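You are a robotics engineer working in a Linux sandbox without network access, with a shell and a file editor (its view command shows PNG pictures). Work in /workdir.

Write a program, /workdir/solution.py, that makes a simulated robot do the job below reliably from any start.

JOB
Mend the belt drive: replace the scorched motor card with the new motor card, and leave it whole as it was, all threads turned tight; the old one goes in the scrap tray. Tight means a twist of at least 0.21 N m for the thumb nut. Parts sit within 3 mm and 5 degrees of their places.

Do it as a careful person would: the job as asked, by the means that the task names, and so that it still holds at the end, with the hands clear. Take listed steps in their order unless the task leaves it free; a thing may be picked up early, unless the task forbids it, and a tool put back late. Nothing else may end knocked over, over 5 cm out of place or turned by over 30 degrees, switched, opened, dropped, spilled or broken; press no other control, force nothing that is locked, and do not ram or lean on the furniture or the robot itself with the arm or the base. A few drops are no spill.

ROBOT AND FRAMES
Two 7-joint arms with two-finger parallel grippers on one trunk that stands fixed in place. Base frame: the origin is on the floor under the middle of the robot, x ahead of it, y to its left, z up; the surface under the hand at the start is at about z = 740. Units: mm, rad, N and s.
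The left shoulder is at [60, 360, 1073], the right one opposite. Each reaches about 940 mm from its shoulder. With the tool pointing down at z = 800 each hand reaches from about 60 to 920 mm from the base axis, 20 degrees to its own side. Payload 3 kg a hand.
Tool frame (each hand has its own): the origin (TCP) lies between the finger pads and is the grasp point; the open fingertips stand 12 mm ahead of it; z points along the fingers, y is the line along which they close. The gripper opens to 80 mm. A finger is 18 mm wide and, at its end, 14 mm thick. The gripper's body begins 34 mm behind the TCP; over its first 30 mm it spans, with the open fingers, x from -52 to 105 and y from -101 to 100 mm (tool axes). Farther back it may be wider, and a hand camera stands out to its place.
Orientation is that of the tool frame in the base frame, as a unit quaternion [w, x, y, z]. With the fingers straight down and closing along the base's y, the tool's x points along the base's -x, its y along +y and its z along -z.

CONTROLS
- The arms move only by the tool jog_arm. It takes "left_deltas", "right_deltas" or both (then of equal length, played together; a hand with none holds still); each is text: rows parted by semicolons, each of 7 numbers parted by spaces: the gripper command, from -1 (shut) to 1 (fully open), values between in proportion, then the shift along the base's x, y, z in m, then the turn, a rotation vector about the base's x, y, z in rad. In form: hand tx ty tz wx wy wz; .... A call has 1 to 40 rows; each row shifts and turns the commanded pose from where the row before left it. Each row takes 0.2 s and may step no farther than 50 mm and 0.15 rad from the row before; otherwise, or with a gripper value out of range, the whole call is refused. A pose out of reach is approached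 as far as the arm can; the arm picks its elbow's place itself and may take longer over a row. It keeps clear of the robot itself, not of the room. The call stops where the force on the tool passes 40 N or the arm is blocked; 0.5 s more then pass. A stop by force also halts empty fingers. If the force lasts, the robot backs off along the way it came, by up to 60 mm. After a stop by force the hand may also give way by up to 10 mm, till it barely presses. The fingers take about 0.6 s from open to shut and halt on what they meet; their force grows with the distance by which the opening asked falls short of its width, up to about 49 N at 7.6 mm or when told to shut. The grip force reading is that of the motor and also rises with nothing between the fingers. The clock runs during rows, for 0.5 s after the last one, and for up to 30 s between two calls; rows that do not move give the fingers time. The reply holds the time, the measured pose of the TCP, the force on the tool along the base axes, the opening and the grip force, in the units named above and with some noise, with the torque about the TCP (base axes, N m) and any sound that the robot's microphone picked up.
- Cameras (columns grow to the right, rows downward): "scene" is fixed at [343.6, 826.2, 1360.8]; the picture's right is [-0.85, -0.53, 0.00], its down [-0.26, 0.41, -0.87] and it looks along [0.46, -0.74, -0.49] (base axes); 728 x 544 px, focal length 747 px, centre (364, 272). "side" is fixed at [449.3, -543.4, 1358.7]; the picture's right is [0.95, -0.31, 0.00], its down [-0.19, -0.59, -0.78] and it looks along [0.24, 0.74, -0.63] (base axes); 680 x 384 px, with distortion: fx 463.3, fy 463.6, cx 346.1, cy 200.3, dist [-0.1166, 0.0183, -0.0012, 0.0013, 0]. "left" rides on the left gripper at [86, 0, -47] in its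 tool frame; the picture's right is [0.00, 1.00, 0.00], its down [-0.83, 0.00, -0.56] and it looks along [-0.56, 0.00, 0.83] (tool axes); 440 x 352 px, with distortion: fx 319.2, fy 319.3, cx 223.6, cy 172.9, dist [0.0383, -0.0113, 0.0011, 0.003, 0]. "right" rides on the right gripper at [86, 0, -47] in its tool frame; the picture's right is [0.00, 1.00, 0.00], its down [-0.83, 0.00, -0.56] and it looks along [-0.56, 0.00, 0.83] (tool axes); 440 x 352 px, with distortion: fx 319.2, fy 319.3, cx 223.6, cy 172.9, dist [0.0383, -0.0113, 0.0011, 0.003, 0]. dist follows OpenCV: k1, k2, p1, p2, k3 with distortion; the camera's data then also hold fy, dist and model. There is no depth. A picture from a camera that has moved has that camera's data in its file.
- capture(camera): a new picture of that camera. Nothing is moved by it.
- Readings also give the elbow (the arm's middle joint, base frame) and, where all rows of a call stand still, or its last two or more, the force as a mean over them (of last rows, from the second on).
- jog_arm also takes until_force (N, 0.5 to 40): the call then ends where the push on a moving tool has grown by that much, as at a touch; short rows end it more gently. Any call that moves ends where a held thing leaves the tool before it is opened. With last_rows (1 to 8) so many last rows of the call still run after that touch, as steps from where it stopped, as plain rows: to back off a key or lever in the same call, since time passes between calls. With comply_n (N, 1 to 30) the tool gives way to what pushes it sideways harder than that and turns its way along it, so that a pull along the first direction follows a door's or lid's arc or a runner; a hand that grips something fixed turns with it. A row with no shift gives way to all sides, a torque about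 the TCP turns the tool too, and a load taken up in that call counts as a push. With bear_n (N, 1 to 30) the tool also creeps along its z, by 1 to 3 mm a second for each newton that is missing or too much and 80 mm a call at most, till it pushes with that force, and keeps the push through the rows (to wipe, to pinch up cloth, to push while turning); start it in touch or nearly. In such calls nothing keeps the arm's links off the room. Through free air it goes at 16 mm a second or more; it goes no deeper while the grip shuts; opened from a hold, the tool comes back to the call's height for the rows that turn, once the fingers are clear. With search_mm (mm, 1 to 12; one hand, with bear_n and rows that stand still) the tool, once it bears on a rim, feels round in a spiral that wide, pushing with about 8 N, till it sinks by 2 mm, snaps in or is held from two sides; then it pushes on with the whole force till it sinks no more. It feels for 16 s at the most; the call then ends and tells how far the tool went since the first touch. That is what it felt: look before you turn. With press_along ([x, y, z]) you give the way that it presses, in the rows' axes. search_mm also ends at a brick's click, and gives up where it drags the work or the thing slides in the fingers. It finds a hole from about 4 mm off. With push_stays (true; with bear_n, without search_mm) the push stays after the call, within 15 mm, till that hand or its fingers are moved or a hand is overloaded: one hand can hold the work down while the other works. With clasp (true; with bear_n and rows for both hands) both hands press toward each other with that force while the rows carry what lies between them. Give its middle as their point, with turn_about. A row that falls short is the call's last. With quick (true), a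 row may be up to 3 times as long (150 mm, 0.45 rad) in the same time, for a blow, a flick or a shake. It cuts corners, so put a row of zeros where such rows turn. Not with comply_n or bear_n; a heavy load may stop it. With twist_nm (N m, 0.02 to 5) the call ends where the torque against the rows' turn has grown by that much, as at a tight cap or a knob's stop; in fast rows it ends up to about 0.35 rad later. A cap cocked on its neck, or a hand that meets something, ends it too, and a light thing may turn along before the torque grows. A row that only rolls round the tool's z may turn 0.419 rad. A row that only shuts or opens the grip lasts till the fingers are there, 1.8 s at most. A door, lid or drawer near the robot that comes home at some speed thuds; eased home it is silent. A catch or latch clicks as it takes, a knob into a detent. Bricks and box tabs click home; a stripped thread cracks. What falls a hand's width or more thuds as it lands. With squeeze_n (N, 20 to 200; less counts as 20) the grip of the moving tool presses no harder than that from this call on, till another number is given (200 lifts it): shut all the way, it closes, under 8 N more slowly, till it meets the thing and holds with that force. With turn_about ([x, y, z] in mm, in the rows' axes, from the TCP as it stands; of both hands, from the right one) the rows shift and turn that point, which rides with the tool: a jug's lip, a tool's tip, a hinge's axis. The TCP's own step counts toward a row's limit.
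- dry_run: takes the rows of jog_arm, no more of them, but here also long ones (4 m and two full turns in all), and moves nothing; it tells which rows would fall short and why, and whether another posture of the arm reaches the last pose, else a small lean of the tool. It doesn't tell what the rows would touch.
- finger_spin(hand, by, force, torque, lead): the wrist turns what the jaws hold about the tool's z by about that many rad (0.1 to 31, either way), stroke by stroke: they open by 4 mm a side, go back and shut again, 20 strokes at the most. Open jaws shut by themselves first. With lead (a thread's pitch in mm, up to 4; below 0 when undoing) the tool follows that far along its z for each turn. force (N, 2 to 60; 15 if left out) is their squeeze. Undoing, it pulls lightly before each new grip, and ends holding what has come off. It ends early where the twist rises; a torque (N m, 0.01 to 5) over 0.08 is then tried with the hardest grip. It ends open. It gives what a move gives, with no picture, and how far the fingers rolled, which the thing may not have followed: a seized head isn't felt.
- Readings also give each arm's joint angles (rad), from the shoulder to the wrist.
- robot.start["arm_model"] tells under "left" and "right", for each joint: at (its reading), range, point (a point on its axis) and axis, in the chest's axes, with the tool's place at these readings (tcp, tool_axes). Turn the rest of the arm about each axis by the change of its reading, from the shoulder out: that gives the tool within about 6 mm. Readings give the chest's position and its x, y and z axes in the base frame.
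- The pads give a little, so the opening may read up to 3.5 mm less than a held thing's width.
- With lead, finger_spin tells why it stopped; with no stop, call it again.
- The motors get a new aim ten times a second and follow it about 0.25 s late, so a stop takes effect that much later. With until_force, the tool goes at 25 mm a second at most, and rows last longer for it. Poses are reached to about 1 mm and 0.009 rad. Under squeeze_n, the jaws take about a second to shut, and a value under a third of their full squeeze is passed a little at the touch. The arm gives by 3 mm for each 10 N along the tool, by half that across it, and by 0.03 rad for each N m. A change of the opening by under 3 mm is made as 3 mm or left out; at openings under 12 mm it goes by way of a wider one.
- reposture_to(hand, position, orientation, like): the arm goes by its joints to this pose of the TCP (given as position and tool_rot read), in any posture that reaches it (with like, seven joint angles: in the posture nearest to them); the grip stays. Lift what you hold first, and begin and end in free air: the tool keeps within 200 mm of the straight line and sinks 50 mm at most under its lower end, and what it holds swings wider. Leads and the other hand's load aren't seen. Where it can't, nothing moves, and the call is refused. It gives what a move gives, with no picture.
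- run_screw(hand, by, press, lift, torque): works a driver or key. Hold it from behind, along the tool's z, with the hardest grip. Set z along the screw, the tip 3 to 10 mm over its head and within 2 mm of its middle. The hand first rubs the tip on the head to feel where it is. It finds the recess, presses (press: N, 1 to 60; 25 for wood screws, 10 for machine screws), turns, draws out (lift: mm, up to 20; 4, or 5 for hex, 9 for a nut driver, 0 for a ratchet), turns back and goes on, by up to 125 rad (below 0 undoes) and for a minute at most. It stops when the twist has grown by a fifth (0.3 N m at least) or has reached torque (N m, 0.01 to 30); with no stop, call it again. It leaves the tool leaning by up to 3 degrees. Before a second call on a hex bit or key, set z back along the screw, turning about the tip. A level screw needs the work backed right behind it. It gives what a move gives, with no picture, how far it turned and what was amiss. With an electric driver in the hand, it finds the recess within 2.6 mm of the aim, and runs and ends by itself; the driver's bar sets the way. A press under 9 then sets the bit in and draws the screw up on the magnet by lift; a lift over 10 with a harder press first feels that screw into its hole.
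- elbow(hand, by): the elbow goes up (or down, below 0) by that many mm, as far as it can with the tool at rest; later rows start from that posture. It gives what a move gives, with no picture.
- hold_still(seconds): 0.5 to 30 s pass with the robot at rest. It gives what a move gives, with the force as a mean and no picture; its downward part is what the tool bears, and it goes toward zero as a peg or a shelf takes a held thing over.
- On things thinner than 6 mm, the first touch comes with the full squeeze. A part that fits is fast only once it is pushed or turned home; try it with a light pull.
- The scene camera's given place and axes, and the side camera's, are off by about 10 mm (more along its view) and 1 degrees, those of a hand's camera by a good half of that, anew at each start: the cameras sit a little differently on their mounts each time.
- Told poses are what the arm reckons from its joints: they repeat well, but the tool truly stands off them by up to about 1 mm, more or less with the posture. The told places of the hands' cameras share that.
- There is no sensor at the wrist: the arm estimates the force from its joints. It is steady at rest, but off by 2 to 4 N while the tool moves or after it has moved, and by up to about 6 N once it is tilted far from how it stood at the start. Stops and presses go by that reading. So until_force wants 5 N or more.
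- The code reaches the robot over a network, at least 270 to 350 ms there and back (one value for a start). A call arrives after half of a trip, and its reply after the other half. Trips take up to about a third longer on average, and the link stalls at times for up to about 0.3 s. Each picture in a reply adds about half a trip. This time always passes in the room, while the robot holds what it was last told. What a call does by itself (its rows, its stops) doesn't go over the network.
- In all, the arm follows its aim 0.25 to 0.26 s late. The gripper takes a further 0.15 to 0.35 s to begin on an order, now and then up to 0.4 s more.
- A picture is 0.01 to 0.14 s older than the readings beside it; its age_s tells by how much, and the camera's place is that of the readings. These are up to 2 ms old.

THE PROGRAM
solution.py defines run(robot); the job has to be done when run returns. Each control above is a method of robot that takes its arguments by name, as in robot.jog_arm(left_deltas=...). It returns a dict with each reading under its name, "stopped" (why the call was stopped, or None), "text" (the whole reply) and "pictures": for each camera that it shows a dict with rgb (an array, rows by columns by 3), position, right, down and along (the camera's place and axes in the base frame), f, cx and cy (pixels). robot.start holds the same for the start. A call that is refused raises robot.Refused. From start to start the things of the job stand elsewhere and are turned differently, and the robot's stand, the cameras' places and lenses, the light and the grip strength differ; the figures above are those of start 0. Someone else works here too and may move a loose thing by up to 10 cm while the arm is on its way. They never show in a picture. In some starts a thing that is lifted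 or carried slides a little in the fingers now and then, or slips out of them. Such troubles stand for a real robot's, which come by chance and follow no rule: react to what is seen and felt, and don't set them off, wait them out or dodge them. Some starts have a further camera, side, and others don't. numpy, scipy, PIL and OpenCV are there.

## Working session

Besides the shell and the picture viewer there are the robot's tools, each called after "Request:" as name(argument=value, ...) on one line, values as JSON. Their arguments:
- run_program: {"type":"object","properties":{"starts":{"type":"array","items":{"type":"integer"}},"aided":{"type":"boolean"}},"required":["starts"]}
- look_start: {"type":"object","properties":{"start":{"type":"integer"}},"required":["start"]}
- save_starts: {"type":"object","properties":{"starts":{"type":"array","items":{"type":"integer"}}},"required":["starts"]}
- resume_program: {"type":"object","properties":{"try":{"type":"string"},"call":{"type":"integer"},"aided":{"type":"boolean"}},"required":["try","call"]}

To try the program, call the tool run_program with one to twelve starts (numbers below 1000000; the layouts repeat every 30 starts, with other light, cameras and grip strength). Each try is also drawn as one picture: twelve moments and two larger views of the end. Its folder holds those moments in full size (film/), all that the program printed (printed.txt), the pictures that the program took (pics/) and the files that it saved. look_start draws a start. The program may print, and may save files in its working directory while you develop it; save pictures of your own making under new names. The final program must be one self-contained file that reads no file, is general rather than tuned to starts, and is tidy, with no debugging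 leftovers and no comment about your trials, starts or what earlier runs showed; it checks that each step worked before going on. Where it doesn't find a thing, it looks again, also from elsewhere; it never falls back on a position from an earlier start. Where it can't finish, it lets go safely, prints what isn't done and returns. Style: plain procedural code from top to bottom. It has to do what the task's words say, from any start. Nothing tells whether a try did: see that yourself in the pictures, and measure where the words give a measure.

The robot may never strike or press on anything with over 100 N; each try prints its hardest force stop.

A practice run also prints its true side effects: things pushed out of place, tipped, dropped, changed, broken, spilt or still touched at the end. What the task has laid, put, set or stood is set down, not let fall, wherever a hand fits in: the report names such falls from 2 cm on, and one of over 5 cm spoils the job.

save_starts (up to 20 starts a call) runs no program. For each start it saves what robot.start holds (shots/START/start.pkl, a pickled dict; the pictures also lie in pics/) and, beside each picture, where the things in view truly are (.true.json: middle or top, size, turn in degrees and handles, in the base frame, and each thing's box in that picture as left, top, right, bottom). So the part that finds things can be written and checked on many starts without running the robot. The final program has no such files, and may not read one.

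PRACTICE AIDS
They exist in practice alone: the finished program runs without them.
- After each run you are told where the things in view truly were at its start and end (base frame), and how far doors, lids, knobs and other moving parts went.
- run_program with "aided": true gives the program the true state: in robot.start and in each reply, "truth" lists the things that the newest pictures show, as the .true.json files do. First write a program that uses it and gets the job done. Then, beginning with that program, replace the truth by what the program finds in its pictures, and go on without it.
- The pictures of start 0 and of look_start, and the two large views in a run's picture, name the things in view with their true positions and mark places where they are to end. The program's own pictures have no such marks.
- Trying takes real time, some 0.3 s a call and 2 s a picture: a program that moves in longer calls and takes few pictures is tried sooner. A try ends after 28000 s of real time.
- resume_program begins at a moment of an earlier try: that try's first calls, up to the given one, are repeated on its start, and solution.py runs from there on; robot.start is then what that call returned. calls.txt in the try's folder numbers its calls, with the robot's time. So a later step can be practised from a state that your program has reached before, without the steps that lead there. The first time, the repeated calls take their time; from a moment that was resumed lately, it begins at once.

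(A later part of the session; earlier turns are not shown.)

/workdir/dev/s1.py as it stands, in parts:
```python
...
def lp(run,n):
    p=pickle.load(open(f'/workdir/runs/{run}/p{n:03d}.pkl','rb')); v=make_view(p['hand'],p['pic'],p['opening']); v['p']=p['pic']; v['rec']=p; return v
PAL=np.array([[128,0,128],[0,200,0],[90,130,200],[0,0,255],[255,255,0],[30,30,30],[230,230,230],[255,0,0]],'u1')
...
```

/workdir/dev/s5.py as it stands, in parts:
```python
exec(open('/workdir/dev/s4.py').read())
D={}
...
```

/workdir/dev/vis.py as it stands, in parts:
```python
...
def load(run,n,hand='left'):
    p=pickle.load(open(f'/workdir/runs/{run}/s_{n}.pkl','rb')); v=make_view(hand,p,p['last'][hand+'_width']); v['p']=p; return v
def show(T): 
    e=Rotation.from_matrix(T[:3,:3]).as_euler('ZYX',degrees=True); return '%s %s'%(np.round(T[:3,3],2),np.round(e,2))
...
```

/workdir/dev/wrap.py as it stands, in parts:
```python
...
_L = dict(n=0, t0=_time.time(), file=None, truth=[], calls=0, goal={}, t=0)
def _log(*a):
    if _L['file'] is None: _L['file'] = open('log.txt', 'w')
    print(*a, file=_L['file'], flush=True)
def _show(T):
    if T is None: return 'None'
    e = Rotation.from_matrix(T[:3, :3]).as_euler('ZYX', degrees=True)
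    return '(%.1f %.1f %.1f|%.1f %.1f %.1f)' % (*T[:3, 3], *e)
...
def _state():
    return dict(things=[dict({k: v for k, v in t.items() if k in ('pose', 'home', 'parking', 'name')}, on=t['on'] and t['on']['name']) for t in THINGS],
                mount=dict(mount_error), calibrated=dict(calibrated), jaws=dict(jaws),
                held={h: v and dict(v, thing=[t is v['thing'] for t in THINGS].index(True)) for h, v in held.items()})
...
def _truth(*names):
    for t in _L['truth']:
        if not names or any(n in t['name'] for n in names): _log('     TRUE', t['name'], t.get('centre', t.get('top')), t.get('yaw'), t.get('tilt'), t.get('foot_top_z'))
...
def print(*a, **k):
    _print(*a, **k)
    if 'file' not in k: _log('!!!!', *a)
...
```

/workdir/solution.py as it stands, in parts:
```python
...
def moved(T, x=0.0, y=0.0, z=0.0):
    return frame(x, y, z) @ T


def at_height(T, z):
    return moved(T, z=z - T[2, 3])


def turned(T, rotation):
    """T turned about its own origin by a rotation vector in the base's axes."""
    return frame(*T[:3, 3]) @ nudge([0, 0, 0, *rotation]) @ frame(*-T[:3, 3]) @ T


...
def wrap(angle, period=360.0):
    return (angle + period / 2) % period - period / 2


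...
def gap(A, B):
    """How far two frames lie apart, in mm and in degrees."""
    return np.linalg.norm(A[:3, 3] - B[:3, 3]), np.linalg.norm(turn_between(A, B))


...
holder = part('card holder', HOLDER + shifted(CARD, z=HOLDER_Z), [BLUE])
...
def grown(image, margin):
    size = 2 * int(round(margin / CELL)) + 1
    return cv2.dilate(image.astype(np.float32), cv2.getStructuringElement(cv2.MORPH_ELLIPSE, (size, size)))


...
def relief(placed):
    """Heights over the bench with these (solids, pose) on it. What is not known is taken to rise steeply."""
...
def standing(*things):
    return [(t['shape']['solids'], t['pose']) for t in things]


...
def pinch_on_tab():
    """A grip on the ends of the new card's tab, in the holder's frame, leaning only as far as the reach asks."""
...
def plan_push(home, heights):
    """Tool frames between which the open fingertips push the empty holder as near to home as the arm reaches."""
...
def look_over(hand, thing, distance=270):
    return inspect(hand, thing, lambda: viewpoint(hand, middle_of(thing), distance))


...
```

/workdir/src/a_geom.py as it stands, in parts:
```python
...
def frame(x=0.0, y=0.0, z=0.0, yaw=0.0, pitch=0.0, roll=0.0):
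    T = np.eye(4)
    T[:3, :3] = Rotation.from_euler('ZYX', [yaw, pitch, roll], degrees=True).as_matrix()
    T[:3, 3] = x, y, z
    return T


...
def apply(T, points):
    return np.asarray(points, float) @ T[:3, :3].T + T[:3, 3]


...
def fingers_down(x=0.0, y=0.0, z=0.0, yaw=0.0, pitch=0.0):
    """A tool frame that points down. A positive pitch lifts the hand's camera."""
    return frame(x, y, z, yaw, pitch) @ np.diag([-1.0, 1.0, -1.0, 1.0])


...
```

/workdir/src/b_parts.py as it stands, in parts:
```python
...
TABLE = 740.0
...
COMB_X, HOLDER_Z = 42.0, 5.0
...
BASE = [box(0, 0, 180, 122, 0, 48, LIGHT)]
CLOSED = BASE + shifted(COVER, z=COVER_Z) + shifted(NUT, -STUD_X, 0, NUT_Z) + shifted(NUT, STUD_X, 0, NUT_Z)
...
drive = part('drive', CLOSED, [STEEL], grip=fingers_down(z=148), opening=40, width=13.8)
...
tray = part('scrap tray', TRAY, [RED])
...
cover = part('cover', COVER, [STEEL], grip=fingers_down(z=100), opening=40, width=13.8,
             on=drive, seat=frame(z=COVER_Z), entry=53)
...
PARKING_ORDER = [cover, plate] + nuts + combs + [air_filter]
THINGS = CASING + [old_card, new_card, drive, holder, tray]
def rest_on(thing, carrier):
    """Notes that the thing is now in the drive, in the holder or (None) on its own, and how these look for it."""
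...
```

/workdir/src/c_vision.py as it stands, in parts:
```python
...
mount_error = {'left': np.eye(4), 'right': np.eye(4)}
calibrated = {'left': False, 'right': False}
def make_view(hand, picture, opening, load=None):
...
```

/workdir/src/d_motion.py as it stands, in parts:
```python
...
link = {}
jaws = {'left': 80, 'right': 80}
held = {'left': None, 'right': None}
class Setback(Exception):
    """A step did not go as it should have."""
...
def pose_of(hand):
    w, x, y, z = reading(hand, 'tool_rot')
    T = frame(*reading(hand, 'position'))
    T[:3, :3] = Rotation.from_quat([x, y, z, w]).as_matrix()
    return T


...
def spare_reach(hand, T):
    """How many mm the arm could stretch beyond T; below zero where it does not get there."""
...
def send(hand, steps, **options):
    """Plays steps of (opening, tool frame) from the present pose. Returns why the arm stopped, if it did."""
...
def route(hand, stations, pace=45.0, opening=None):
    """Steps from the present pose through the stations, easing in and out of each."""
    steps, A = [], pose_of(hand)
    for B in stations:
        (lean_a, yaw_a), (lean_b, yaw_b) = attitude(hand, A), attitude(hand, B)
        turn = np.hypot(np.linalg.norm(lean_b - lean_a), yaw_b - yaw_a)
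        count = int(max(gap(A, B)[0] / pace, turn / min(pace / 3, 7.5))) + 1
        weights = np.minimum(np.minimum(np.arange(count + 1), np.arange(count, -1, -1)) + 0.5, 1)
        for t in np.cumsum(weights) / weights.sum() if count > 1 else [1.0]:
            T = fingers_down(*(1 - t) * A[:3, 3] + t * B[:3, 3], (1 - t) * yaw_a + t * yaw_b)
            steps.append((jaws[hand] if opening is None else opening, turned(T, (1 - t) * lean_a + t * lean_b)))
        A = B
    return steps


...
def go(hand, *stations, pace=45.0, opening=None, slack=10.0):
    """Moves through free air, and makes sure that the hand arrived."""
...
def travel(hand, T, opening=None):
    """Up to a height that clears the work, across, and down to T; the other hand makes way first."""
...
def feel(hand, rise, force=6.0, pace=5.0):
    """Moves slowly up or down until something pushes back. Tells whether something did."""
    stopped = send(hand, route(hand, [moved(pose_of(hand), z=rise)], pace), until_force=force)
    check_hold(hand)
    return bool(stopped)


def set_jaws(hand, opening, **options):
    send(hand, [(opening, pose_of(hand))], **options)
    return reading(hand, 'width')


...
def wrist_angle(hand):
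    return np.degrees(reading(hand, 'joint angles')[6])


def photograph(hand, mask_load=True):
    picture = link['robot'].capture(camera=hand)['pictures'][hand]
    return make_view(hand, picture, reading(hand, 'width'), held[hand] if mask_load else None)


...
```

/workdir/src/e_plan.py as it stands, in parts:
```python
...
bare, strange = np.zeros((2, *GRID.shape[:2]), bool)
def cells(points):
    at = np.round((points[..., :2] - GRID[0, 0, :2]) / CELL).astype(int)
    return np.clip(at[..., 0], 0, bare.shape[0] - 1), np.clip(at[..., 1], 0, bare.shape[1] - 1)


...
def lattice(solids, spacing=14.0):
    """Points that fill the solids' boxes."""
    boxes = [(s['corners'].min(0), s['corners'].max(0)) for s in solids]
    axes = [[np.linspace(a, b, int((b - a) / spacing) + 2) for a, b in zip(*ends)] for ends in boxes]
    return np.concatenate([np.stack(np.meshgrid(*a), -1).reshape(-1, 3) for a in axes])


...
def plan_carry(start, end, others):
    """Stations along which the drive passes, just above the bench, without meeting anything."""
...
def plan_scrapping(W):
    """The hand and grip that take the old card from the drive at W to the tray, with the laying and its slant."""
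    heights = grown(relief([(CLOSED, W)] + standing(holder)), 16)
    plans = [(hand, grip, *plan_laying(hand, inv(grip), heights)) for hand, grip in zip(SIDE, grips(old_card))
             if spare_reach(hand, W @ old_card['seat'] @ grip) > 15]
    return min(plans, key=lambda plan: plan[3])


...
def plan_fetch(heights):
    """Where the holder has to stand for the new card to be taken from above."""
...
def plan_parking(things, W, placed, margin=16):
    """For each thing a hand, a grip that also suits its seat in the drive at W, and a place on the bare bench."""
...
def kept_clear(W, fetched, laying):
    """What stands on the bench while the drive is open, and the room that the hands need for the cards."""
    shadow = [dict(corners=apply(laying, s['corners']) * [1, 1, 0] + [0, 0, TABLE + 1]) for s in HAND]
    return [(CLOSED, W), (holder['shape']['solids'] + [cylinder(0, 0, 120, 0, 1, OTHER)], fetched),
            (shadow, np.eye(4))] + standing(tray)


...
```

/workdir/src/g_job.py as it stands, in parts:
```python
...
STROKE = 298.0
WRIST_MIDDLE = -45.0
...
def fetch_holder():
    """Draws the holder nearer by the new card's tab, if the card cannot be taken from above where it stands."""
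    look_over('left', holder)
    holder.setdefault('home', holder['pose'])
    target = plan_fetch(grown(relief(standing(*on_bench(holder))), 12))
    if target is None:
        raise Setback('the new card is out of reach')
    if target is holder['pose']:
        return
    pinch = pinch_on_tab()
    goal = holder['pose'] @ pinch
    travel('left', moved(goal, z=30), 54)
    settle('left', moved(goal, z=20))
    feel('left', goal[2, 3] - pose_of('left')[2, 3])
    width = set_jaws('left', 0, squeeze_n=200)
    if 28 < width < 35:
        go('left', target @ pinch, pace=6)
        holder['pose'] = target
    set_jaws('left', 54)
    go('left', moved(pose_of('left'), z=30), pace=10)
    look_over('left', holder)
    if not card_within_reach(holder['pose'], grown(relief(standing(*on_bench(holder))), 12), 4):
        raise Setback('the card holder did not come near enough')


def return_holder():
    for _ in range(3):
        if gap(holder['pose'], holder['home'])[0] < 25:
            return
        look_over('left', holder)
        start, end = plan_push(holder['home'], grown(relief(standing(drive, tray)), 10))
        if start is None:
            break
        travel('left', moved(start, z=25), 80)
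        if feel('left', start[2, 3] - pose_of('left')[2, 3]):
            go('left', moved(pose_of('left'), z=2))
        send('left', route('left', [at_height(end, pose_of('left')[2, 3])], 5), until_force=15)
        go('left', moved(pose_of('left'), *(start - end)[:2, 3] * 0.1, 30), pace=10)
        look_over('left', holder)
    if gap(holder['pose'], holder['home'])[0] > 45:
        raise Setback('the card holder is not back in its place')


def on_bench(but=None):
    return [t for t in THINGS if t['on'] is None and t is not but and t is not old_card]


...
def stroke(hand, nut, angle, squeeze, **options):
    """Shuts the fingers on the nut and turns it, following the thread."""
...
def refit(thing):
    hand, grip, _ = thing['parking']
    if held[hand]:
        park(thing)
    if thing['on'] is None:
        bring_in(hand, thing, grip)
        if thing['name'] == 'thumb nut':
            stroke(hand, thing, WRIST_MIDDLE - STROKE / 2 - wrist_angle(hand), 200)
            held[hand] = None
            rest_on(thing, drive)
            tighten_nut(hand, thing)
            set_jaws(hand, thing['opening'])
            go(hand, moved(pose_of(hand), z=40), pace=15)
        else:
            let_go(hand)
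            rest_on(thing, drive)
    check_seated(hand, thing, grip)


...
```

```bash
cd /workdir; python - <<'E'
p='src/d_motion.py'; s=open(p).read()
s=s.replace('''    steps, A = [], pose_of(hand)
''','''    A, opening = pose_of(hand), jaws[hand] if opening is None else opening
    steps = [] if opening == jaws[hand] else [(opening, A)]
''')
s=s.replace("steps.append((jaws[hand] if opening is None else opening, turned(","steps.append((opening, turned(")
open(p,'w').write(s)
p='src/g_job.py'; s=open(p).read()
s=s.replace("    holder.setdefault('home', holder['pose'])\n","")
s=s.replace('''    pinch = pinch_on_tab()
    goal = holder['pose'] @ pinch
''','''    start, pinch = holder['pose'], pinch_on_tab()
    goal = start @ pinch
''')
s=s.replace('''    look_over('left', holder)
    if not card_within_reach''','''    look_over('left', holder)
    holder['drawn'] = holder.get('drawn', 0) + (holder['pose'] - start)[:2, 3]
    if not card_within_reach''')
a=s.index('def return_holder'); b=s.index('def on_bench')
s=s[:a]+'''def return_holder():
    """Pushes the empty holder back by as much as it was drawn."""
    if 'drawn' not in holder:
        return
    look_over('left', holder)
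    home = holder.setdefault('home', moved(holder['pose'], *-holder['drawn']))
    for _ in range(3):
        start, end = plan_push(home, grown(relief(standing(drive, tray)), 10))
        if start is None or gap(holder['pose'], home)[0] < 20:
            break
        travel('left', moved(start, z=25), 80)
        if feel('left', start[2, 3] - pose_of('left')[2, 3]):
            go('left', moved(pose_of('left'), z=2))
        send('left', route('left', [at_height(end, pose_of('left')[2, 3])], 5), until_force=15)
        go('left', moved(pose_of('left'), *(start - end)[:2, 3] * 0.1, 30), pace=10)
        look_over('left', holder)
    if gap(holder['pose'], home)[0] > 45:
        raise Setback('the card holder is not back in its place')


'''+s[b:]
s=s.replace('''            stroke(hand, thing, WRIST_MIDDLE - STROKE / 2 - wrist_angle(hand), 200)
''','''            go(hand, moved(pose_of(hand), z=-1.5))
            stroke(hand, thing, WRIST_MIDDLE - STROKE / 2 - wrist_angle(hand), 200)
''')
open(p,'w').write(s)
E
cat > dev/build.sh <<'E'
cd /workdir; cat src/[a-g]_*.py dev/wrap.py "$@" > solution.py; python -c "exec(open('solution.py').read())"
E
sh dev/build.sh
```

```text
(no output)
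```

Request:
run_program(starts=[0,37,41,35,59,52], aided=true)

```text
start 0: the program crashed; ended at 208 s after 80 calls; force stops 0; side effects: dr nut is still touched; picture: runs/014_start0/film.png
truly, at the start (base frame, mm): drive chassis middle [739.0, 178.0, 810.0], turned -71.0 degrees; drive cover middle [739.0, 178.0, 842.0], turned -71.0 degrees; motor card middle [836.0, 451.0, 781.0], turned -102.0 degrees; thumb nut middle [714.0, 251.0, 878.0], turned -71.0 degrees; thumb nut middle [764.0, 106.0, 878.0], turned -71.0 degrees; scrap top [757.0, -99.0, 744.0], turned -90.0 degrees; scrap tray middle [757.0, -99.0, 752.0], turned -90.0 degrees
truly, at the end (base frame, mm): drive chassis middle [632.0, 122.0, 810.0], turned -90.0 degrees; drive cover middle [632.0, 122.0, 842.0], turned -90.0 degrees; motor card middle [807.0, 450.0, 781.0], turned -102.0 degrees; thumb nut middle [775.0, 120.0, 925.0], turned -135.0 degrees; thumb nut middle [632.0, 45.0, 878.0], turned -90.0 degrees; scrap top [757.0, -99.0, 744.0], turned -90.0 degrees; leaflet middle [997.0, 231.0, 873.0], turned -90.0 degrees; scrap tray middle [757.0, -99.0, 752.0], turned -90.0 degrees; card holder middle [808.0, 450.0, 752.0], turned -102.0 degrees; loupe middle [610.0, -680.0, 767.0], turned -90.0 degrees; swab tube middle [618.0, -750.0, 782.0], turned -90.0 degrees
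sim 207 real 343 calls 80 pics 16
Traceback (most recent call last):
  File "solution.py", line 1492, in run
    try: _run(_Robot(robot))
         ~~~~^^^^^^^^^^^^^^^
  File "solution.py", line 1399, in run
    persist(*steps[0][1:])
    ~~~~~~~^^^^^^^^^^^^^^^
  File "solution.py", line 1457, in _g
    r = f(*a, **k)
  File "solution.py", line 1129, in persist
    return step(*arguments)
  File "solution.py", line 1301, in park
    lower(hand, spot)
    ~~~~~^^^^^^^^^^^^
  File "solution.py", line 1096, in lower
    measure_grasp(hand)
    ~~~~~~~~~~~~~^^^^^^
  File "solution.py", line 1457, in _g
    r = f(*a, **k)
  File "solution.py", line 1085, in measure_grasp
    slide, quality = fits[fits[1][1] > fits[0][1] + 0.05]
                     ~~~~^^^^^^^^^^^^^^^^^^^^^^^^^^^^^^^^
TypeError: list indices must be integers or slices, not numpy.bool

start 37: the program crashed; ended at 207 s after 80 calls; force stops 0; side effects: dr nut is still touched; picture: runs/014_start37/film.png
truly, at the start (base frame, mm): drive chassis middle [695.0, 168.0, 810.0], turned -135.0 degrees; drive cover middle [695.0, 168.0, 842.0], turned -135.0 degrees; motor card middle [909.0, 216.0, 781.0], turned -73.0 degrees; thumb nut middle [750.0, 223.0, 878.0], turned -135.0 degrees; thumb nut middle [641.0, 113.0, 878.0], turned -135.0 degrees; scrap top [788.0, -170.0, 744.0], turned -114.0 degrees; scrap tray middle [788.0, -170.0, 752.0], turned -114.0 degrees
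truly, at the end (base frame, mm): drive chassis middle [632.0, 22.0, 810.0], turned -90.0 degrees; drive cover middle [632.0, 22.0, 842.0], turned -90.0 degrees; motor card middle [805.0, 210.0, 781.0], turned -72.0 degrees; thumb nut middle [584.0, -192.0, 924.0], turned 45.0 degrees; thumb nut middle [633.0, -55.0, 878.0], turned -90.0 degrees; scrap top [788.0, -170.0, 744.0], turned -114.0 degrees; scrap tray middle [788.0, -170.0, 752.0], turned -114.0 degrees
sim 206 real 333 calls 80 pics 16
Traceback (most recent call last):
  File "solution.py", line 1492, in run
    try: _run(_Robot(robot))
         ~~~~^^^^^^^^^^^^^^^
  File "solution.py", line 1399, in run
    persist(*steps[0][1:])
    ~~~~~~~^^^^^^^^^^^^^^^
  File "solution.py", line 1457, in _g
    r = f(*a, **k)
  File "solution.py", line 1129, in persist
    return step(*arguments)
  File "solution.py", line 1301, in park
    lower(hand, spot)
    ~~~~~^^^^^^^^^^^^
  File "solution.py", line 1096, in lower
    measure_grasp(hand)
    ~~~~~~~~~~~~~^^^^^^
  File "solution.py", line 1457, in _g
    r = f(*a, **k)
  File "solution.py", line 1085, in measure_grasp
    slide, quality = fits[fits[1][1] > fits[0][1] + 0.05]
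                     ~~~~^^^^^^^^^^^^^^^^^^^^^^^^^^^^^^^^
TypeError: list indices must be integers or slices, not numpy.bool

start 41: the program crashed; ended at 210 s after 83 calls; force stops 0; side effects: dr nut is still touched; picture: runs/014_start41/film.png
truly, at the start (base frame, mm): drive chassis middle [788.0, -49.0, 810.0], turned -152.0 degrees; drive cover middle [788.0, -49.0, 842.0], turned -152.0 degrees; motor card middle [875.0, 275.0, 781.0], turned -104.0 degrees; thumb nut middle [856.0, -14.0, 878.0], turned -152.0 degrees; thumb nut middle [720.0, -85.0, 878.0], turned -152.0 degrees; scrap top [805.0, -273.0, 744.0], turned -91.0 degrees
truly, at the end (base frame, mm): drive chassis middle [679.0, 41.0, 810.0], turned -90.0 degrees; drive cover middle [679.0, 41.0, 842.0], turned -90.0 degrees; motor card middle [835.0, 279.0, 781.0], turned -104.0 degrees; thumb nut middle [752.0, 468.0, 925.0], turned 44.0 degrees; thumb nut middle [678.0, -36.0, 878.0], turned -90.0 degrees; scrap top [805.0, -273.0, 744.0], turned -91.0 degrees; card holder middle [836.0, 280.0, 752.0], turned -104.0 degrees
sim 209 real 359 calls 83 pics 16
Traceback (most recent call last):
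  File "solution.py", line 1492, in run
    try: _run(_Robot(robot))
         ~~~~^^^^^^^^^^^^^^^
  File "solution.py", line 1399, in run
    persist(*steps[0][1:])
    ~~~~~~~^^^^^^^^^^^^^^^
  File "solution.py", line 1457, in _g
    r = f(*a, **k)
  File "solution.py", line 1129, in persist
    return step(*arguments)
  File "solution.py", line 1301, in park
    lower(hand, spot)
    ~~~~~^^^^^^^^^^^^
  File "solution.py", line 1096, in lower
    measure_grasp(hand)
    ~~~~~~~~~~~~~^^^^^^
  File "solution.py", line 1457, in _g
    r = f(*a, **k)
  File "solution.py", line 1085, in measure_grasp
    slide, quality = fits[fits[1][1] > fits[0][1] + 0.05]
                     ~~~~^^^^^^^^^^^^^^^^^^^^^^^^^^^^^^^^
TypeError: list indices must be integers or slices, not numpy.bool

start 35: the program crashed; ended at 184 s after 68 calls; force stops 0; side effects: dr nut is still touched; picture: runs/014_start35/film.png
truly, at the start (base frame, mm): drive chassis middle [761.0, 95.0, 810.0], turned -52.0 degrees; drive cover middle [761.0, 95.0, 842.0], turned -52.0 degrees; motor card middle [754.0, 369.0, 781.0], turned -61.0 degrees; thumb nut middle [714.0, 155.0, 878.0], turned -52.0 degrees; thumb nut middle [809.0, 34.0, 878.0], turned -52.0 degrees; scrap top [733.0, -180.0, 744.0], turned -110.0 degrees; scrap tray middle [733.0, -180.0, 752.0], turned -110.0 degrees; card holder middle [754.0, 369.0, 752.0], turned -61.0 degrees
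truly, at the end (base frame, mm): drive chassis middle [625.0, 38.0, 810.0], turned -90.0 degrees; drive cover middle [625.0, 38.0, 842.0], turned -90.0 degrees; motor card middle [754.0, 369.0, 781.0], turned -61.0 degrees; thumb nut middle [584.0, 469.0, 924.0], turned 75.0 degrees; thumb nut middle [625.0, -39.0, 878.0], turned -90.0 degrees; scrap top [733.0, -180.0, 744.0], turned -110.0 degrees; card holder middle [754.0, 369.0, 752.0], turned -61.0 degrees
sim 183 real 331 calls 68 pics 15
Traceback (most recent call last):
  File "solution.py", line 1492, in run
    try: _run(_Robot(robot))
         ~~~~^^^^^^^^^^^^^^^
  File "solution.py", line 1399, in run
    persist(*steps[0][1:])
    ~~~~~~~^^^^^^^^^^^^^^^
  File "solution.py", line 1457, in _g
    r = f(*a, **k)
  File "solution.py", line 1129, in persist
    return step(*arguments)
  File "solution.py", line 1301, in park
    lower(hand, spot)
    ~~~~~^^^^^^^^^^^^
  File "solution.py", line 1096, in lower
    measure_grasp(hand)
    ~~~~~~~~~~~~~^^^^^^
  File "solution.py", line 1457, in _g
    r = f(*a, **k)
  File "solution.py", line 1085, in measure_grasp
    slide, quality = fits[fits[1][1] > fits[0][1] + 0.05]
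                     ~~~~^^^^^^^^^^^^^^^^^^^^^^^^^^^^^^^^
TypeError: list indices must be integers or slices, not numpy.bool

start 59: the program crashed; ended at 234 s after 98 calls; force stops 0; side effects: dr nut is still touched; picture: runs/014_start59/film.png
truly, at the start (base frame, mm): drive chassis middle [750.0, 130.0, 810.0], turned -147.0 degrees; drive cover middle [750.0, 130.0, 842.0], turned -147.0 degrees; motor card middle [954.0, 237.0, 781.0], turned -116.0 degrees; thumb nut middle [815.0, 171.0, 878.0], turned -147.0 degrees; thumb nut middle [685.0, 88.0, 878.0], turned -147.0 degrees; scrap top [803.0, -217.0, 744.0], turned -129.0 degrees; scrap tray middle [803.0, -217.0, 752.0], turned -129.0 degrees
truly, at the end (base frame, mm): drive chassis middle [671.0, 22.0, 810.0], turned -90.0 degrees; drive cover middle [671.0, 22.0, 842.0], turned -90.0 degrees; motor card middle [828.0, 251.0, 781.0], turned -110.0 degrees; thumb nut middle [752.0, 443.0, 924.0], turned 43.0 degrees; thumb nut middle [671.0, -55.0, 878.0], turned -90.0 degrees; scrap top [803.0, -217.0, 744.0], turned -129.0 degrees; card holder middle [829.0, 251.0, 752.0], turned -110.0 degrees
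Trying again: the card holder did not come near enough.
sim 234 real 379 calls 98 pics 20
Traceback (most recent call last):
  File "solution.py", line 1492, in run
    try: _run(_Robot(robot))
         ~~~~^^^^^^^^^^^^^^^
  File "solution.py", line 1399, in run
    persist(*steps[0][1:])
    ~~~~~~~^^^^^^^^^^^^^^^
  File "solution.py", line 1457, in _g
    r = f(*a, **k)
  File "solution.py", line 1129, in persist
    return step(*arguments)
  File "solution.py", line 1301, in park
    lower(hand, spot)
    ~~~~~^^^^^^^^^^^^
  File "solution.py", line 1096, in lower
    measure_grasp(hand)
    ~~~~~~~~~~~~~^^^^^^
  File "solution.py", line 1457, in _g
    r = f(*a, **k)
  File "solution.py", line 1085, in measure_grasp
    slide, quality = fits[fits[1][1] > fits[0][1] + 0.05]
                     ~~~~^^^^^^^^^^^^^^^^^^^^^^^^^^^^^^^^
TypeError: list indices must be integers or slices, not numpy.bool

start 52: the program ran to its end; ended at 67 s after 18 calls; force stops 0; side effects: none; picture: runs/014_start52/film.png
truly, at the start (base frame, mm): drive chassis middle [822.0, 255.0, 810.0], turned -119.0 degrees; drive cover middle [822.0, 255.0, 842.0], turned -119.0 degrees; motor card middle [942.0, 483.0, 781.0], turned -65.0 degrees; thumb nut middle [860.0, 322.0, 878.0], turned -119.0 degrees; thumb nut middle [785.0, 188.0, 878.0], turned -119.0 degrees; scrap top [810.0, 24.0, 744.0], turned -166.0 degrees; scrap tray middle [810.0, 24.0, 752.0], turned -166.0 degrees
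truly, at the end (base frame, mm): drive chassis middle [822.0, 255.0, 810.0], turned -119.0 degrees; drive cover middle [822.0, 255.0, 842.0], turned -119.0 degrees; motor card middle [942.0, 483.0, 781.0], turned -65.0 degrees; thumb nut middle [860.0, 322.0, 878.0], turned -119.0 degrees; thumb nut middle [785.0, 188.0, 878.0], turned -119.0 degrees; scrap top [810.0, 24.0, 744.0], turned -166.0 degrees; loupe middle [660.0, -630.0, 767.0], turned -90.0 degrees
Trying again: there is no room on the bench to work on the drive.
Trying again: there is no room on the bench to work on the drive.
Trying again: there is no room on the bench to work on the drive.
Trying again: there is no room on the bench to work on the drive.
Giving up: there is no room on the bench to work on the drive. Not done: bring the drive within reach; bring the new card within reach; find room for the parts; take off the thumb nut; take off the thumb nut; take off the cover; take off the air filter; take off the fan plate; take off the card comb; take off the card comb; put the scorched card in the tray; fit the new card; refit the card comb; refit the card comb; refit the fan plate; refit the air filter; refit the cover; refit the thumb nut; refit the thumb nut; put the card holder back; put the drive back.
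sim 67 real 155 calls 18 pics 7
```

```bash
cd /workdir; cut -c1-190 runs/014_start59/log.txt | grep -v "^  File\|^    \S\|~~" | head -130
```

```text
==== STEP 0 survey  t=0 call=0
#1 2/2 l go<travel<travel [399.0, 521.0, 1100.3] y-0 l0 e -1.0 1.0 0.3|-0.2 -0.0 -0.1 F 1 -1 0 Tz 0.03 w 80.0 0.1 j-17 
#2 4/4 r go<travel<survey [469.4, -200.3, 1149.6] y-0 l0 e -0.6 -0.3 -0.4|0.0 -0.1 -0.1 F 0 0 -0 Tz 0.05 w 80.0 0.1 j18 
#3 PIC 1 right survey
#4 7/7 r go<travel<travel [400.0, -519.9, 1100.8] y0 l0 e 0.0 0.1 0.8|0.2 -0.0 0.0 F 0 2 0 Tz 0.11 w 80.0 0.1 j-16 
#5 9/9 l go<travel<survey [470.4, 520.0, 1149.3] y-0 l0 e 0.4 0.0 -0.7|0.0 0.1 -0.1 F -1 2 0 Tz -0.08 w 80.0 0.0 j-16 
#6 PIC 2 left survey
#7 12/12 l go<travel<survey [679.7, 329.3, 1130.4] y0 l15 e -0.3 -0.7 0.4|0.1 -0.2 0.1 F -1 2 -1 Tz 0.26 w 80.0 0.0 j2 
#8 PIC 3 left survey
#9 15/15 l go<travel<survey [470.1, 150.7, 1149.7] y0 l0 e 0.1 0.7 -0.3|-0.0 -0.1 0.1 F -1 0 0 Tz 0.06 w 80.0 0.1 j25 
#10 PIC 4 left survey
   seek drive True (754.9 122.7 740.0|-146.8 0.0 0.0)
   seek card holder True (962.6 231.0 740.0|-112.2 0.0 0.0)
   seek scrap tray True (796.6 -229.7 740.0|-129.5 0.0 0.0)
#11 20/23 l go<travel<calibrate_camera [733.1, 129.8, 976.0] y-19 l10 e -0.8 -0.1 0.5|-0.1 0.3 -0.1 F -1 1 1 Tz 0.04 w 80.0 0.1 j2 
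#12 PIC 5 left calibrate_camera<survey
#13 24/28 l go<travel<calibrate_camera [741.9, 105.7, 975.3] y51 l10 e 0.9 0.3 -0.2|-0.2 0.1 0.1 F 1 0 1 Tz 0.12 w 80.0 0.0 j65 
#14 PIC 6 left calibrate_camera<survey
#15 30/33 l go<travel<calibrate_camera [754.7, 144.4, 976.0] y-89 l10 e 0.2 -0.5 0.5|-0.2 0.1 -0.1 F -2 2 -1 Tz 0.16 w 80.0 0.1 j-62 
#16 PIC 7 left calibrate_camera<survey
   calibrate (6.2 -5.3 3.9|0.4 -0.2 -0.2) (749.9 130.1 740.0|-147.3 0.0 0.0) 0.95
   seek card holder True (953.5 236.2 740.0|-116.3 0.0 0.0)
   seek scrap tray True (797.2 -230.1 740.0|-129.1 0.0 0.0)
==== STEP 1 set_up  t=30 call=16
   work spot (672.0 20.0 740.0|-90.0 0.0 0.0)
#17 39/49 l go<travel<inspect [749.2, 130.0, 977.3] y-147 l0 e -0.7 -0.1 -0.7|-0.3 -0.1 0.0 F -2 2 -1 Tz 0.1 w 80.0 0.0 j-120 
#18 PIC 8 left inspect<reach_for<carry_drive
   recognise drive True (750.0 129.9 740.0|-147.3 0.0 0.0) edge 0.96 like 0.69 share 0.78
     TRUE drive chassis [750.0, 130.0, 810.0] -147.0 0 [740.0, 881.0]
#19 42/52 l go<reach_for<carry_drive [750.3, 130.5, 947.3] y-147 l0 e 0.3 0.6 -0.7|0.0 0.3 0.3 F -1 0 -2 Tz 0.02 w 40.2 0.2 j-119 
#20 43/54 l go<settle<reach_for [750.1, 129.8, 910.8] y-148 l0 e 0.1 -0.1 0.8|0.1 0.1 -0.3 F -2 -1 -1 Tz 0.08 w 40.2 0.0 j-119 
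#21 45/55 l feel<reach_for<carry_drive [750.2, 129.9, 887.4] y-147 l0 e 0.1 0.1 -0.6|0.0 -0.0 0.1 F -1 1 -0 Tz 0.12 w 40.2 0.0 j-118 
#22 47/59 l set_jaws<grasp<carry_drive [750.0, 129.7, 887.9] y-147 l0 e -0.2 -0.2 0.5|0.3 -0.4 0.1 F -1 2 -1 Tz 0.21 w 14.0 36.5 j-118 
   took drive (750.0 129.9 740.0|-147.3 0.0 0.0) [-1.02  0.   -0.1   0.    0.    0.  ]
#23 49/67 l go<carry_drive<set_up [749.8, 130.3, 887.9] y-147 l0 e -0.2 0.6 -11.0|-0.1 0.1 0.1 F 5 -1 -20 Tz 0.26 w 14.0 35.7 j-118 
#24 51/78 l go<carry_drive<set_up [751.1, 128.3, 911.1] y-147 l0 e 1.3 -2.0 12.2|-0.4 0.0 -0.2 F -1 1 -30 Tz 0.16 w 14.0 36.2 j-119 
#25 57/104 l go<carry_drive<set_up [671.3, 21.7, 894.8] y-90 l0 e -0.7 1.7 -1.1|0.1 0.4 -0.2 F -0 1 -30 Tz -0.05 w 14.0 36.3 j-54 
#26 60/117 l feel<set_drive_down<carry_drive [671.2, 21.8, 888.1] y-90 l0 e -0.1 0.1 25.3|-0.1 -0.1 0.0 F -3 1 -26 Tz 0.03 w 14.0 36.2 j-54 ['stopped in row 11 (left hand): FORCE, as far alo
#27 62/123 l set_jaws<let_go<set_drive_down [671.6, 21.5, 886.2] y-90 l0 e 0.4 -0.3 -1.9|-0.0 -0.2 0.0 F -1 1 -2 Tz -0.01 w 39.8 0.1 j-54 
#28 64/125 l go<let_go<set_drive_down [670.6, 21.1, 925.5] y-90 l0 e -1.0 -0.4 -0.7|0.0 0.0 -0.0 F -1 0 -1 Tz 0.02 w 39.8 0.1 j-54 
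#29 65/126 l go<travel<inspect [670.5, 21.3, 929.4] y-90 l0 e -0.1 0.2 -0.6|0.0 0.0 -0.0 F -0 1 -0 Tz -0.01 w 39.8 0.1 j-54 
#30 68/128 l go<travel<inspect [650.8, 31.6, 976.6] y-29 l10 e -0.2 0.0 1.1|-0.1 -0.0 0.4 F -2 0 -1 Tz 0.1 w 80.0 0.1 j3 
#31 PIC 9 left inspect<look_over<carry_drive
   recognise drive True (671.0 21.8 740.0|-90.3 0.0 0.0) edge 0.95 like 0.75 share 1.00
     TRUE drive chassis [671.0, 22.0, 810.0] -90.0 0 [740.0, 881.0]
#32 73/134 l go<travel<travel [401.4, 520.0, 1099.3] y-0 l0 e 1.4 0.0 -0.7|0.2 0.3 -0.3 F -0 0 -2 Tz 0.29 w 80.0 0.1 j-17 
#33 77/138 r go<travel<calibrate_camera [651.5, 10.1, 975.2] y32 l10 e -0.7 0.0 -0.3|-0.0 0.0 -0.2 F -0 -1 -1 Tz 0.21 w 80.0 0.0 j3 
#34 PIC 10 right calibrate_camera<set_up
#35 81/142 r go<travel<calibrate_camera [654.4, 35.6, 976.0] y-38 l10 e 0.9 0.1 0.5|0.1 -0.2 0.0 F -1 -0 -1 Tz 0.09 w 80.0 0.1 j66 
#36 PIC 11 right calibrate_camera<set_up
#37 86/147 r go<travel<calibrate_camera [675.8, -0.1, 975.6] y102 l10 e 0.2 -0.2 0.1|0.1 -0.1 0.1 F -1 1 -2 Tz 0.28 w 80.0 0.0 j-60 
#38 PIC 12 right calibrate_camera<set_up
   calibrate (7.5 -3.2 -0.1|1.2 0.3 -0.7) (670.4 21.2 740.0|-91.3 0.0 0.0) 0.93
==== STEP 2 fetch_holder  t=86 call=38
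#39 91/153 r go<travel<travel [399.6, -519.9, 1099.4] y-0 l0 e -0.4 0.1 -0.6|-0.0 -0.1 -0.3 F 0 0 -2 Tz 0.13 w 80.0 0.0 j-21 
#40 95/156 l go<travel<inspect [857.6, 249.2, 940.9] y-8 l10 e -1.1 -0.1 0.3|-0.1 -0.1 0.2 F 0 2 -1 Tz -0.04 w 80.0 0.0 j-1 
#41 PIC 13 left inspect<look_over<fetch_holder
   recognise card holder True (954.5 237.0 740.0|-116.4 0.0 0.0) edge 0.84 like 0.76 share 1.00
     TRUE card holder [954.0, 237.0, 752.0] -116.0 0 [740.0, 764.0]
#42 97/159 l go<travel<fetch_holder [858.5, 249.9, 971.4] y-8 l10 e 0.9 0.7 -0.1|-0.0 -0.2 0.0 F -1 1 -0 Tz 0.05 w 80.0 0.0 j-1 
#43 100/163 l go<travel<fetch_holder [947.2, 240.5, 850.6] y-19 l55 e -0.1 -0.1 0.8|0.2 0.4 0.1 F -1 3 -1 Tz -0.16 w 53.8 0.1 j-35 
#44 102/165 l go<settle<fetch_holder [946.5, 241.0, 839.3] y-19 l55 e -0.8 0.4 -0.5|-0.2 0.1 0.1 F -0 3 -1 Tz -0.33 w 53.8 0.1 j-36 
#45 103/166 l go<settle<fetch_holder [947.0, 240.5, 839.9] y-19 l55 e -0.3 -0.1 0.1|0.2 -0.2 0.2 F 0 2 -1 Tz -0.39 w 53.8 0.2 j-36 
#46 104/167 l go<settle<fetch_holder [947.9, 240.8, 839.9] y-20 l55 e 0.6 0.2 0.1|-0.2 0.1 -0.5 F 1 2 1 Tz -0.3 w 53.8 0.1 j-36 
#47 105/168 l go<settle<fetch_holder [947.0, 239.7, 839.4] y-19 l55 e -0.3 -0.9 -0.4|-0.2 0.1 0.1 F -0 2 0 Tz -0.28 w 53.8 0.2 j-35 
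#48 107/169 l feel<fetch_holder [947.1, 240.1, 819.2] y-19 l55 e 0.1 0.4 -0.6|-0.0 0.0 0.0 F -1 4 -1 Tz -0.35 w 53.8 0.1 j-36 
#49 109/171 l set_jaws<fetch_holder [947.0, 240.0, 819.2] y-19 l55 e -0.1 -0.1 0.0|0.0 0.0 0.0 F -1 3 -1 Tz -0.35 w 31.6 35.8 j-36 
#50 114/178 l go<fetch_holder [829.8, 264.1, 820.5] y-20 l55 e 0.1 -0.1 0.7|0.4 -0.3 -0.0 F 2 1 -3 Tz -0.35 w 31.2 36.3 j-43 
#51 115/180 l set_jaws<fetch_holder [829.3, 264.6, 820.3] y-20 l55 e -0.5 0.5 -0.2|-0.1 0.0 -0.1 F -0 2 -3 Tz -0.2 w 54.2 0.2 j-43 
#52 117/182 l go<fetch_holder [829.8, 264.0, 850.4] y-20 l55 e 0.5 -0.6 0.1|-0.1 0.0 -0.1 F -1 4 -2 Tz -0.48 w 54.2 0.3 j-42 
#53 119/183 l go<travel<inspect [829.5, 264.8, 971.6] y-20 l55 e -0.3 0.8 -0.4|0.1 -0.0 0.1 F 0 3 -3 Tz -0.32 w 54.2 0.1 j-38 
#54 122/186 l go<travel<inspect [786.7, 266.9, 960.9] y-7 l5 e -0.1 -0.2 1.0|-0.1 0.2 0.5 F -1 1 1 Tz 0.02 w 80.0 0.1 j-1 
#55 PIC 14 left inspect<look_over<fetch_holder
   recognise card holder False (836.9 260.6 740.0|-116.4 0.0 0.0) edge 0.13 like -0.37 share 1.00
     TRUE card holder [898.0, 244.0, 752.0] -110.0 0 [740.0, 764.0]
#56 124/189 l go<travel<find [774.3, 268.2, 1026.1] y-8 l10 e 0.2 -0.5 -1.3|-0.1 0.0 -0.4 F -0 1 0 Tz 0.1 w 80.0 0.0 j-1 
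#57 PIC 15 left find<inspect<look_over
   seek card holder True (896.7 244.0 740.0|-109.5 0.0 0.0)
#58 127/192 l go<travel<inspect [831.1, 253.2, 954.9] y-8 l0 e -0.2 0.2 0.1|0.1 -0.0 0.3 F -1 3 2 Tz 0.01 w 80.0 0.0 j-1 
#59 PIC 16 left inspect<look_over<fetch_holder
   recognise card holder True (897.5 244.3 740.0|-110.2 0.0 0.0) edge 0.65 like 0.67 share 1.00
     TRUE card holder [898.0, 244.0, 752.0] -110.0 0 [740.0, 764.0]
!!!! Trying again: the card holder did not come near enough.
#60 128/194 l go<travel<inspect [831.9, 253.8, 954.9] y-8 l0 e -0.1 0.5 0.1|0.1 -0.1 -0.3 F -1 2 2 Tz 0.05 w 80.0 0.0 j-1 
#61 PIC 17 left inspect<look_over<fetch_holder
   recognise card holder True (897.7 244.4 740.0|-110.2 0.0 0.0) edge 0.66 like 0.67 share 1.00
     TRUE card holder [898.0, 244.0, 752.0] -110.0 0 [740.0, 764.0]
#62 132/198 l go<travel<fetch_holder [896.1, 244.4, 850.4] y-20 l20 e 0.3 -0.7 0.5|-0.1 0.1 0.0 F 0 0 -1 Tz 0.04 w 53.8 0.1 j-17 
#63 133/199 l go<settle<fetch_holder [896.0, 245.3, 840.1] y-20 l20 e 0.2 0.2 0.2|-0.1 0.0 0.0 F 0 1 -1 Tz -0.04 w 53.8 0.0 j-17 
#64 135/201 l feel<fetch_holder [895.7, 245.6, 819.4] y-20 l20 e -0.3 0.3 -0.5|0.0 0.1 -0.0 F 1 1 -1 Tz -0.01 w 53.8 0.0 j-17 
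#65 136/202 l set_jaws<fetch_holder [895.8, 245.3, 819.7] y-20 l20 e 0.1 -0.3 0.3|-0.0 -0.1 0.0 F 1 1 -1 Tz -0.04 w 31.2 36.1 j-17 
#66 140/208 l go<fetch_holder [827.1, 251.5, 820.2] y-20 l20 e 1.0 0.1 0.3|-0.1 -0.1 0.0 F 0 0 1 Tz -0.11 w 31.2 36.4 j-20 
#67 141/209 l set_jaws<fetch_holder [826.2, 252.4, 820.2] y-20 l20 e -0.9 0.9 0.0|0.0 0.0 0.0 F -2 2 1 Tz -0.13 w 54.2 0.1 j-20 
#68 143/211 l go<fetch_holder [826.4, 251.7, 849.7] y-20 l20 e 0.2 -0.7 -0.5|0.0 0.0 0.0 F 0 2 -2 Tz -0.2 w 54.2 0.0 j-20 
#69 144/212 l go<travel<inspect [826.1, 251.6, 929.0] y-20 l20 e -0.3 -0.1 -0.6|0.0 0.0 -0.0 F -1 3 -0 Tz -0.05 w 54.2 0.1 j-18 
#70 147/215 l go<travel<inspect [794.1, 255.9, 964.9] y-8 l10 e 0.3 0.3 1.3|0.1 -0.3 -0.1 F -2 1 1 Tz 0.13 w 80.0 0.1 j-2 
#71 PIC 18 left inspect<look_over<fetch_holder
   recognise card holder True (829.3 251.3 740.0|-110.2 0.0 0.0) edge 0.70 like 0.62 share 1.00
     TRUE card holder [829.0, 251.0, 752.0] -110.0 0 [740.0, 764.0]
==== STEP 3 allot_parking  t=147 call=71
==== STEP 4 park thumb nut t=147 call=71
#72 156/226 l go<travel<inspect [672.2, 98.0, 974.0] y-91 l0 e 0.1 -0.2 0.0|0.3 -0.0 -0.2 F -1 1 1 Tz 0.03 w 80.0 0.1 j-64 
#73 PIC 19 left inspect<reach_for<undo_nut
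   recognise drive True (670.9 21.9 740.0|-90.3 0.0 0.0) edge 0.89 like 0.71 share 1.00
     TRUE drive chassis [671.0, 22.0, 810.0] -90.0 0 [740.0, 881.0]
#74 158/229 l go<reach_for<undo_nut [670.9, 98.4, 944.4] y-90 l0 e -0.3 -0.5 0.4|0.2 -0.1 -0.1 F -1 0 0 Tz 0.07 w 42.1 0.0 j-63 
#75 160/230 l go<settle<reach_for [670.7, 99.1, 904.5] y-90 l0 e -0.5 0.2 -1.5|-0.0 -0.2 -0.1 F -2 -0 -1 Tz 0.19 w 42.1 0.1 j-63 
#76 161/231 l go<settle<reach_for [671.8, 99.9, 907.1] y-90 l0 e 0.6 1.0 1.1|-0.2 0.2 -0.1 F -2 0 -2 Tz 0.18 w 42.1 0.1 j-63 
#77 162/232 l go<settle<reach_for [671.0, 98.4, 905.4] y-90 l0 e -0.2 -0.5 -0.6|-0.0 -0.2 0.0 F -2 0 -1 Tz 0.14 w 42.1 0.0 j-62 
#78 163/233 l go<settle<reach_for [671.1, 98.5, 905.6] y-90 l0 e -0.1 -0.4 -0.4|-0.1 -0.1 -0.1 F -3 0 -1 Tz 0.14 w 42.1 0.1 j-62 
#79 165/235 l feel<reach_for<undo_nut [671.2, 98.4, 884.5] y-90 l0 e 0.1 -0.1 0.5|-0.0 -0.0 0.0 F 1 2 0 Tz 0.0 w 42.1 0.1 j-62 
#80 167/237 l wind_back<undo_nut<park [671.4, 98.3, 884.4] y-222 l0 e 0.2 -0.1 -0.1|0.3 -0.4 -0.2 F -1 0 -1 Tz 0.07 w 42.1 0.1 j-183 
#81 171/252 l stroke<undo_nut<park [671.1, 98.4, 885.1] y76 l0 e -0.3 0.1 -0.1|-0.0 0.4 0.6 F -2 -1 -0 Tz 0.0 w 26.5 35.5 j91 
#82 175/257 l wind_back<undo_nut<park [671.2, 98.8, 885.2] y-209 l0 e 0.1 0.4 0.1|0.0 -0.1 -0.6 F -1 0 -1 Tz -0.02 w 41.7 0.0 j-172 
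#83 179/272 l stroke<undo_nut<park [671.1, 98.9, 885.9] y90 l0 e -0.1 0.1 -0.1|0.1 0.2 0.8 F -2 0 -0 Tz 0.03 w 27.3 35.4 j103 
#84 183/278 l wind_back<undo_nut<park [670.9, 98.6, 885.6] y-208 l1 e -0.2 -0.3 -0.3|0.4 -0.0 -0.7 F -1 -0 -1 Tz -0.05 w 42.1 0.0 j-170 
#85 188/291 l stroke<undo_nut<park [671.3, 98.7, 886.8] y91 l1 e 0.4 0.1 0.4|-0.0 0.4 0.9 F 0 1 -2 Tz 0.13 w 27.3 36.4 j105 
#86 191/296 l wind_back<undo_nut<park [670.8, 99.2, 887.3] y-209 l1 e -0.5 0.5 0.5|-0.0 -0.1 -1.1 F -1 -1 -2 Tz 0.14 w 42.1 0.1 j-171 
#87 195/306 l stroke<undo_nut<park [671.2, 99.1, 888.1] y90 l1 e 0.4 -0.1 -0.0|0.0 -0.2 0.8 F -0 2 1 Tz 0.21 w 26.9 35.7 j104 
#88 200/310 l wind_back<undo_nut<park [670.9, 98.0, 887.6] y-208 l1 e -0.3 -1.1 -0.5|0.1 0.2 -0.5 F 1 -0 -1 Tz 0.18 w 42.1 0.0 j-170 
#89 204/322 l stroke<undo_nut<park [671.2, 98.3, 888.6] y91 l1 e 0.3 0.3 0.2|-0.1 0.2 0.7 F -1 1 -3 Tz -0.03 w 26.5 35.8 j105 
#90 208/326 l wind_back<undo_nut<park [670.9, 98.8, 888.1] y-209 l1 e -0.3 0.5 -0.5|-0.1 0.1 -0.7 F -1 0 0 Tz 0.09 w 41.7 0.2 j-171 
#91 212/336 l stroke<undo_nut<park [671.4, 98.6, 889.6] y90 l1 e 0.5 -0.2 0.7|-0.1 -0.1 0.9 F -3 1 1 Tz 0.07 w 26.5 35.8 j104 
#92 216/341 l wind_back<undo_nut<park [671.4, 98.5, 889.7] y-208 l1 e 0.0 -0.1 0.1|0.3 -0.0 -0.8 F 1 -1 0 Tz 0.08 w 41.7 0.0 j-171 
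#93 220/352 l stroke<undo_nut<park [671.2, 98.6, 890.1] y90 l1 e -0.2 0.1 -0.4|-0.1 0.2 0.6 F 1 0 -1 Tz 0.03 w 26.5 35.9 j104 
#94 224/356 l wind_back<undo_nut<park [671.3, 98.9, 890.1] y-208 l1 e 0.1 0.3 0.0|0.2 0.1 -0.3 F -2 1 -1 Tz 0.17 w 41.7 0.0 j-170 
#95 228/366 l stroke<undo_nut<park [671.6, 99.1, 890.4] y90 l1 e 0.3 0.2 -0.5|-0.0 -0.1 0.6 F -0 -2 -1 Tz 0.18 w 26.5 36.3 j104 
#96 230/369 l feel<undo_nut<park [670.9, 98.9, 902.7] y90 l1 e -0.7 -0.2 0.3|-0.0 0.0 -0.3 F -1 -1 -2 Tz 0.15 w 26.5 35.8 j104 
#97 234/377 l go<travel<lower [752.5, 443.8, 930.2] y-0 l0 e 0.5 -0.2 0.2|0.3 -0.1 -0.1 F 0 2 -2 Tz 0.09 w 26.5 35.5 j-12 
#98 PIC 20 left measure_grasp<lower<park
```

```bash
cd /workdir; sed -i 's/slide, quality = fits\[fits\[1\]\[1\] > fits\[0\]\[1\] + 0.05\]/slide, quality = fits[1] if fits[1][1] > fits[0][1] + 0.05 else fits[0]/; s/^GRASP_DOUBT = .*/GRASP_DOUBT = (4, 0.8, 2, 0.5, 4, 1)/' src/f_handle.py
cat >> dev/wrap.py <<'E'
def _apply_state(S):
    byname = {t['name']: t for t in THINGS}
    for t, d in zip(THINGS, S['things']):
        t.update({k: v for k, v in d.items() if k != 'on'}); t['on'] = d['on'] and byname[d['on']]
    rest_on(cover, cover['on']); mount_error.update(S['mount']); calibrated.update(S['calibrated']); jaws.update(S['jaws'])
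    for h, v in S['held'].items(): held[h] = v and dict(v, thing=THINGS[v['thing']])
    if 'bare' in S: bare[:], strange[:] = S['bare'], S['strange']
def _restore(robot, path):
    link.update(robot=robot, reading=robot.start); S = _pk.load(open('/workdir/runs/' + path, 'rb')); _apply_state(S); _L['calls'] = S.get('call', 0)
E
sed -i "s/if k in ('pose', 'home', 'parking', 'name')/if k in ('pose', 'home', 'parking', 'name', 'drawn', 'tight')/" dev/wrap.py
cat > dev/off.py <<'E'
exec(open('/workdir/dev/s4.py').read())
_w=open('/workdir/dev/wrap.py').read(); exec(_w[_w.index('def _apply_state'):_w.index('def _restore')])
def st(run,k): _apply_state(pickle.load(open(f'/workdir/runs/{run}/state{k:02d}.pkl','rb')))
def pv(run,n,mask=True):
    p=pickle.load(open(f'/workdir/runs/{run}/p{n:03d}.pkl','rb')); _apply_state(p['state'])
    v=make_view(p['hand'],p['pic'],p['opening'],held[p['hand']] if mask else None); v['p']=p['pic']; v['rec']=p; return v
E
cat > dev/s8.py <<'E'
exec(open('/workdir/dev/off.py').read())
st('014_start52',1)
print(show(drive['pose']),show(holder['pose']),show(tray['pose']))
ground = (grown(~bare, 12) == 0) & (grown(relief(standing(holder, tray)), 20) == 0)
outline = lattice(BASE, 8)
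for y in range(120,320,20):
    for x in range(560,780,8):
        W=frame(x,y,TABLE,-90)
        if ground[cells(apply(W, outline))].all():
            F=plan_fetch(grown(relief([(CLOSED, W)] + standing(tray)), 16)); sc=plan_scrapping(W)
            print(x,y,F is not None,plan_carry(drive['pose'], W, standing(holder, tray)) is not None,sc[0],sc[3], F is not None and sc[2] is not None and bool(plan_parking(PARKING_ORDER, W, kept_clear(W, F, sc[2])))); break
E
python dev/s8.py
cat > dev/e8.py <<'E'
def _run(robot):
    _restore(robot,'014_start59/state02.pkl'); h='left'
    travel(h,fingers_down(700,300,1000,-90))
    def still(n):
        for _ in range(n): robot.hold_still(seconds=0.5)
    for d in ((0,0,-40),(30,-20,0),(0,0,40),(0.5,0,0),(0.5,0,0),(-0.5,0,0),(0,0.5,0),(0,-0.5,0),(0,-0.5,0)):
        _log('step',d); go(h,moved(pose_of(h),*d),pace=25); still(2)
    for squeeze,back,lean,lift,rise,dist in ((200,8,55,4,4,35),(20,2,45,4,4,35),(20,2,30,0,0,30),(20,2,20,4,0,30)):
        _log('DRAG',squeeze,back,lean,lift,rise,dist)
        look_over(h,holder); H=holder['pose']
        corner = 12 * np.cos(np.radians(lean)) + 9 * np.sin(np.radians(lean))
        pinch=fingers_down(0, -back, HOLDER_Z + 60.5 + corner, 90+7*(back>2), -lean); goal=H@pinch; _log('spare',spare_reach(h,goal))
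        travel(h,moved(goal,z=30),54); go(h,goal,pace=10); set_jaws(h,0,squeeze_n=squeeze)
        go(h,moved(goal,z=lift)); target=H@frame(y=-dist)
        go(h,moved(target@pinch,z=lift+rise),pace=4); photograph(h); _truth('holder','motor card')
        go(h,target@pinch,pace=4); set_jaws(h,54); go(h,moved(pose_of(h),z=30),pace=10); holder['pose']=target; _log('target',_show(target))
    look_over(h,holder)
E
sh dev/build.sh dev/e8.py
```

```text
[822.12 256.01 740.  ] [-119.69    0.      0.  ] [943.47 480.69 740.  ] [-65.41   0.     0.  ] [810.73  22.02 740.  ] [-166.46    0.      0.  ]
680 180 True True left 90 False
680 200 True True left 16 False
680 220 False True left 8 False
680 240 False True left 0 False
680 260 False True left 0 False
680 280 False True left 0 False
672 300 False True left 0 False
```

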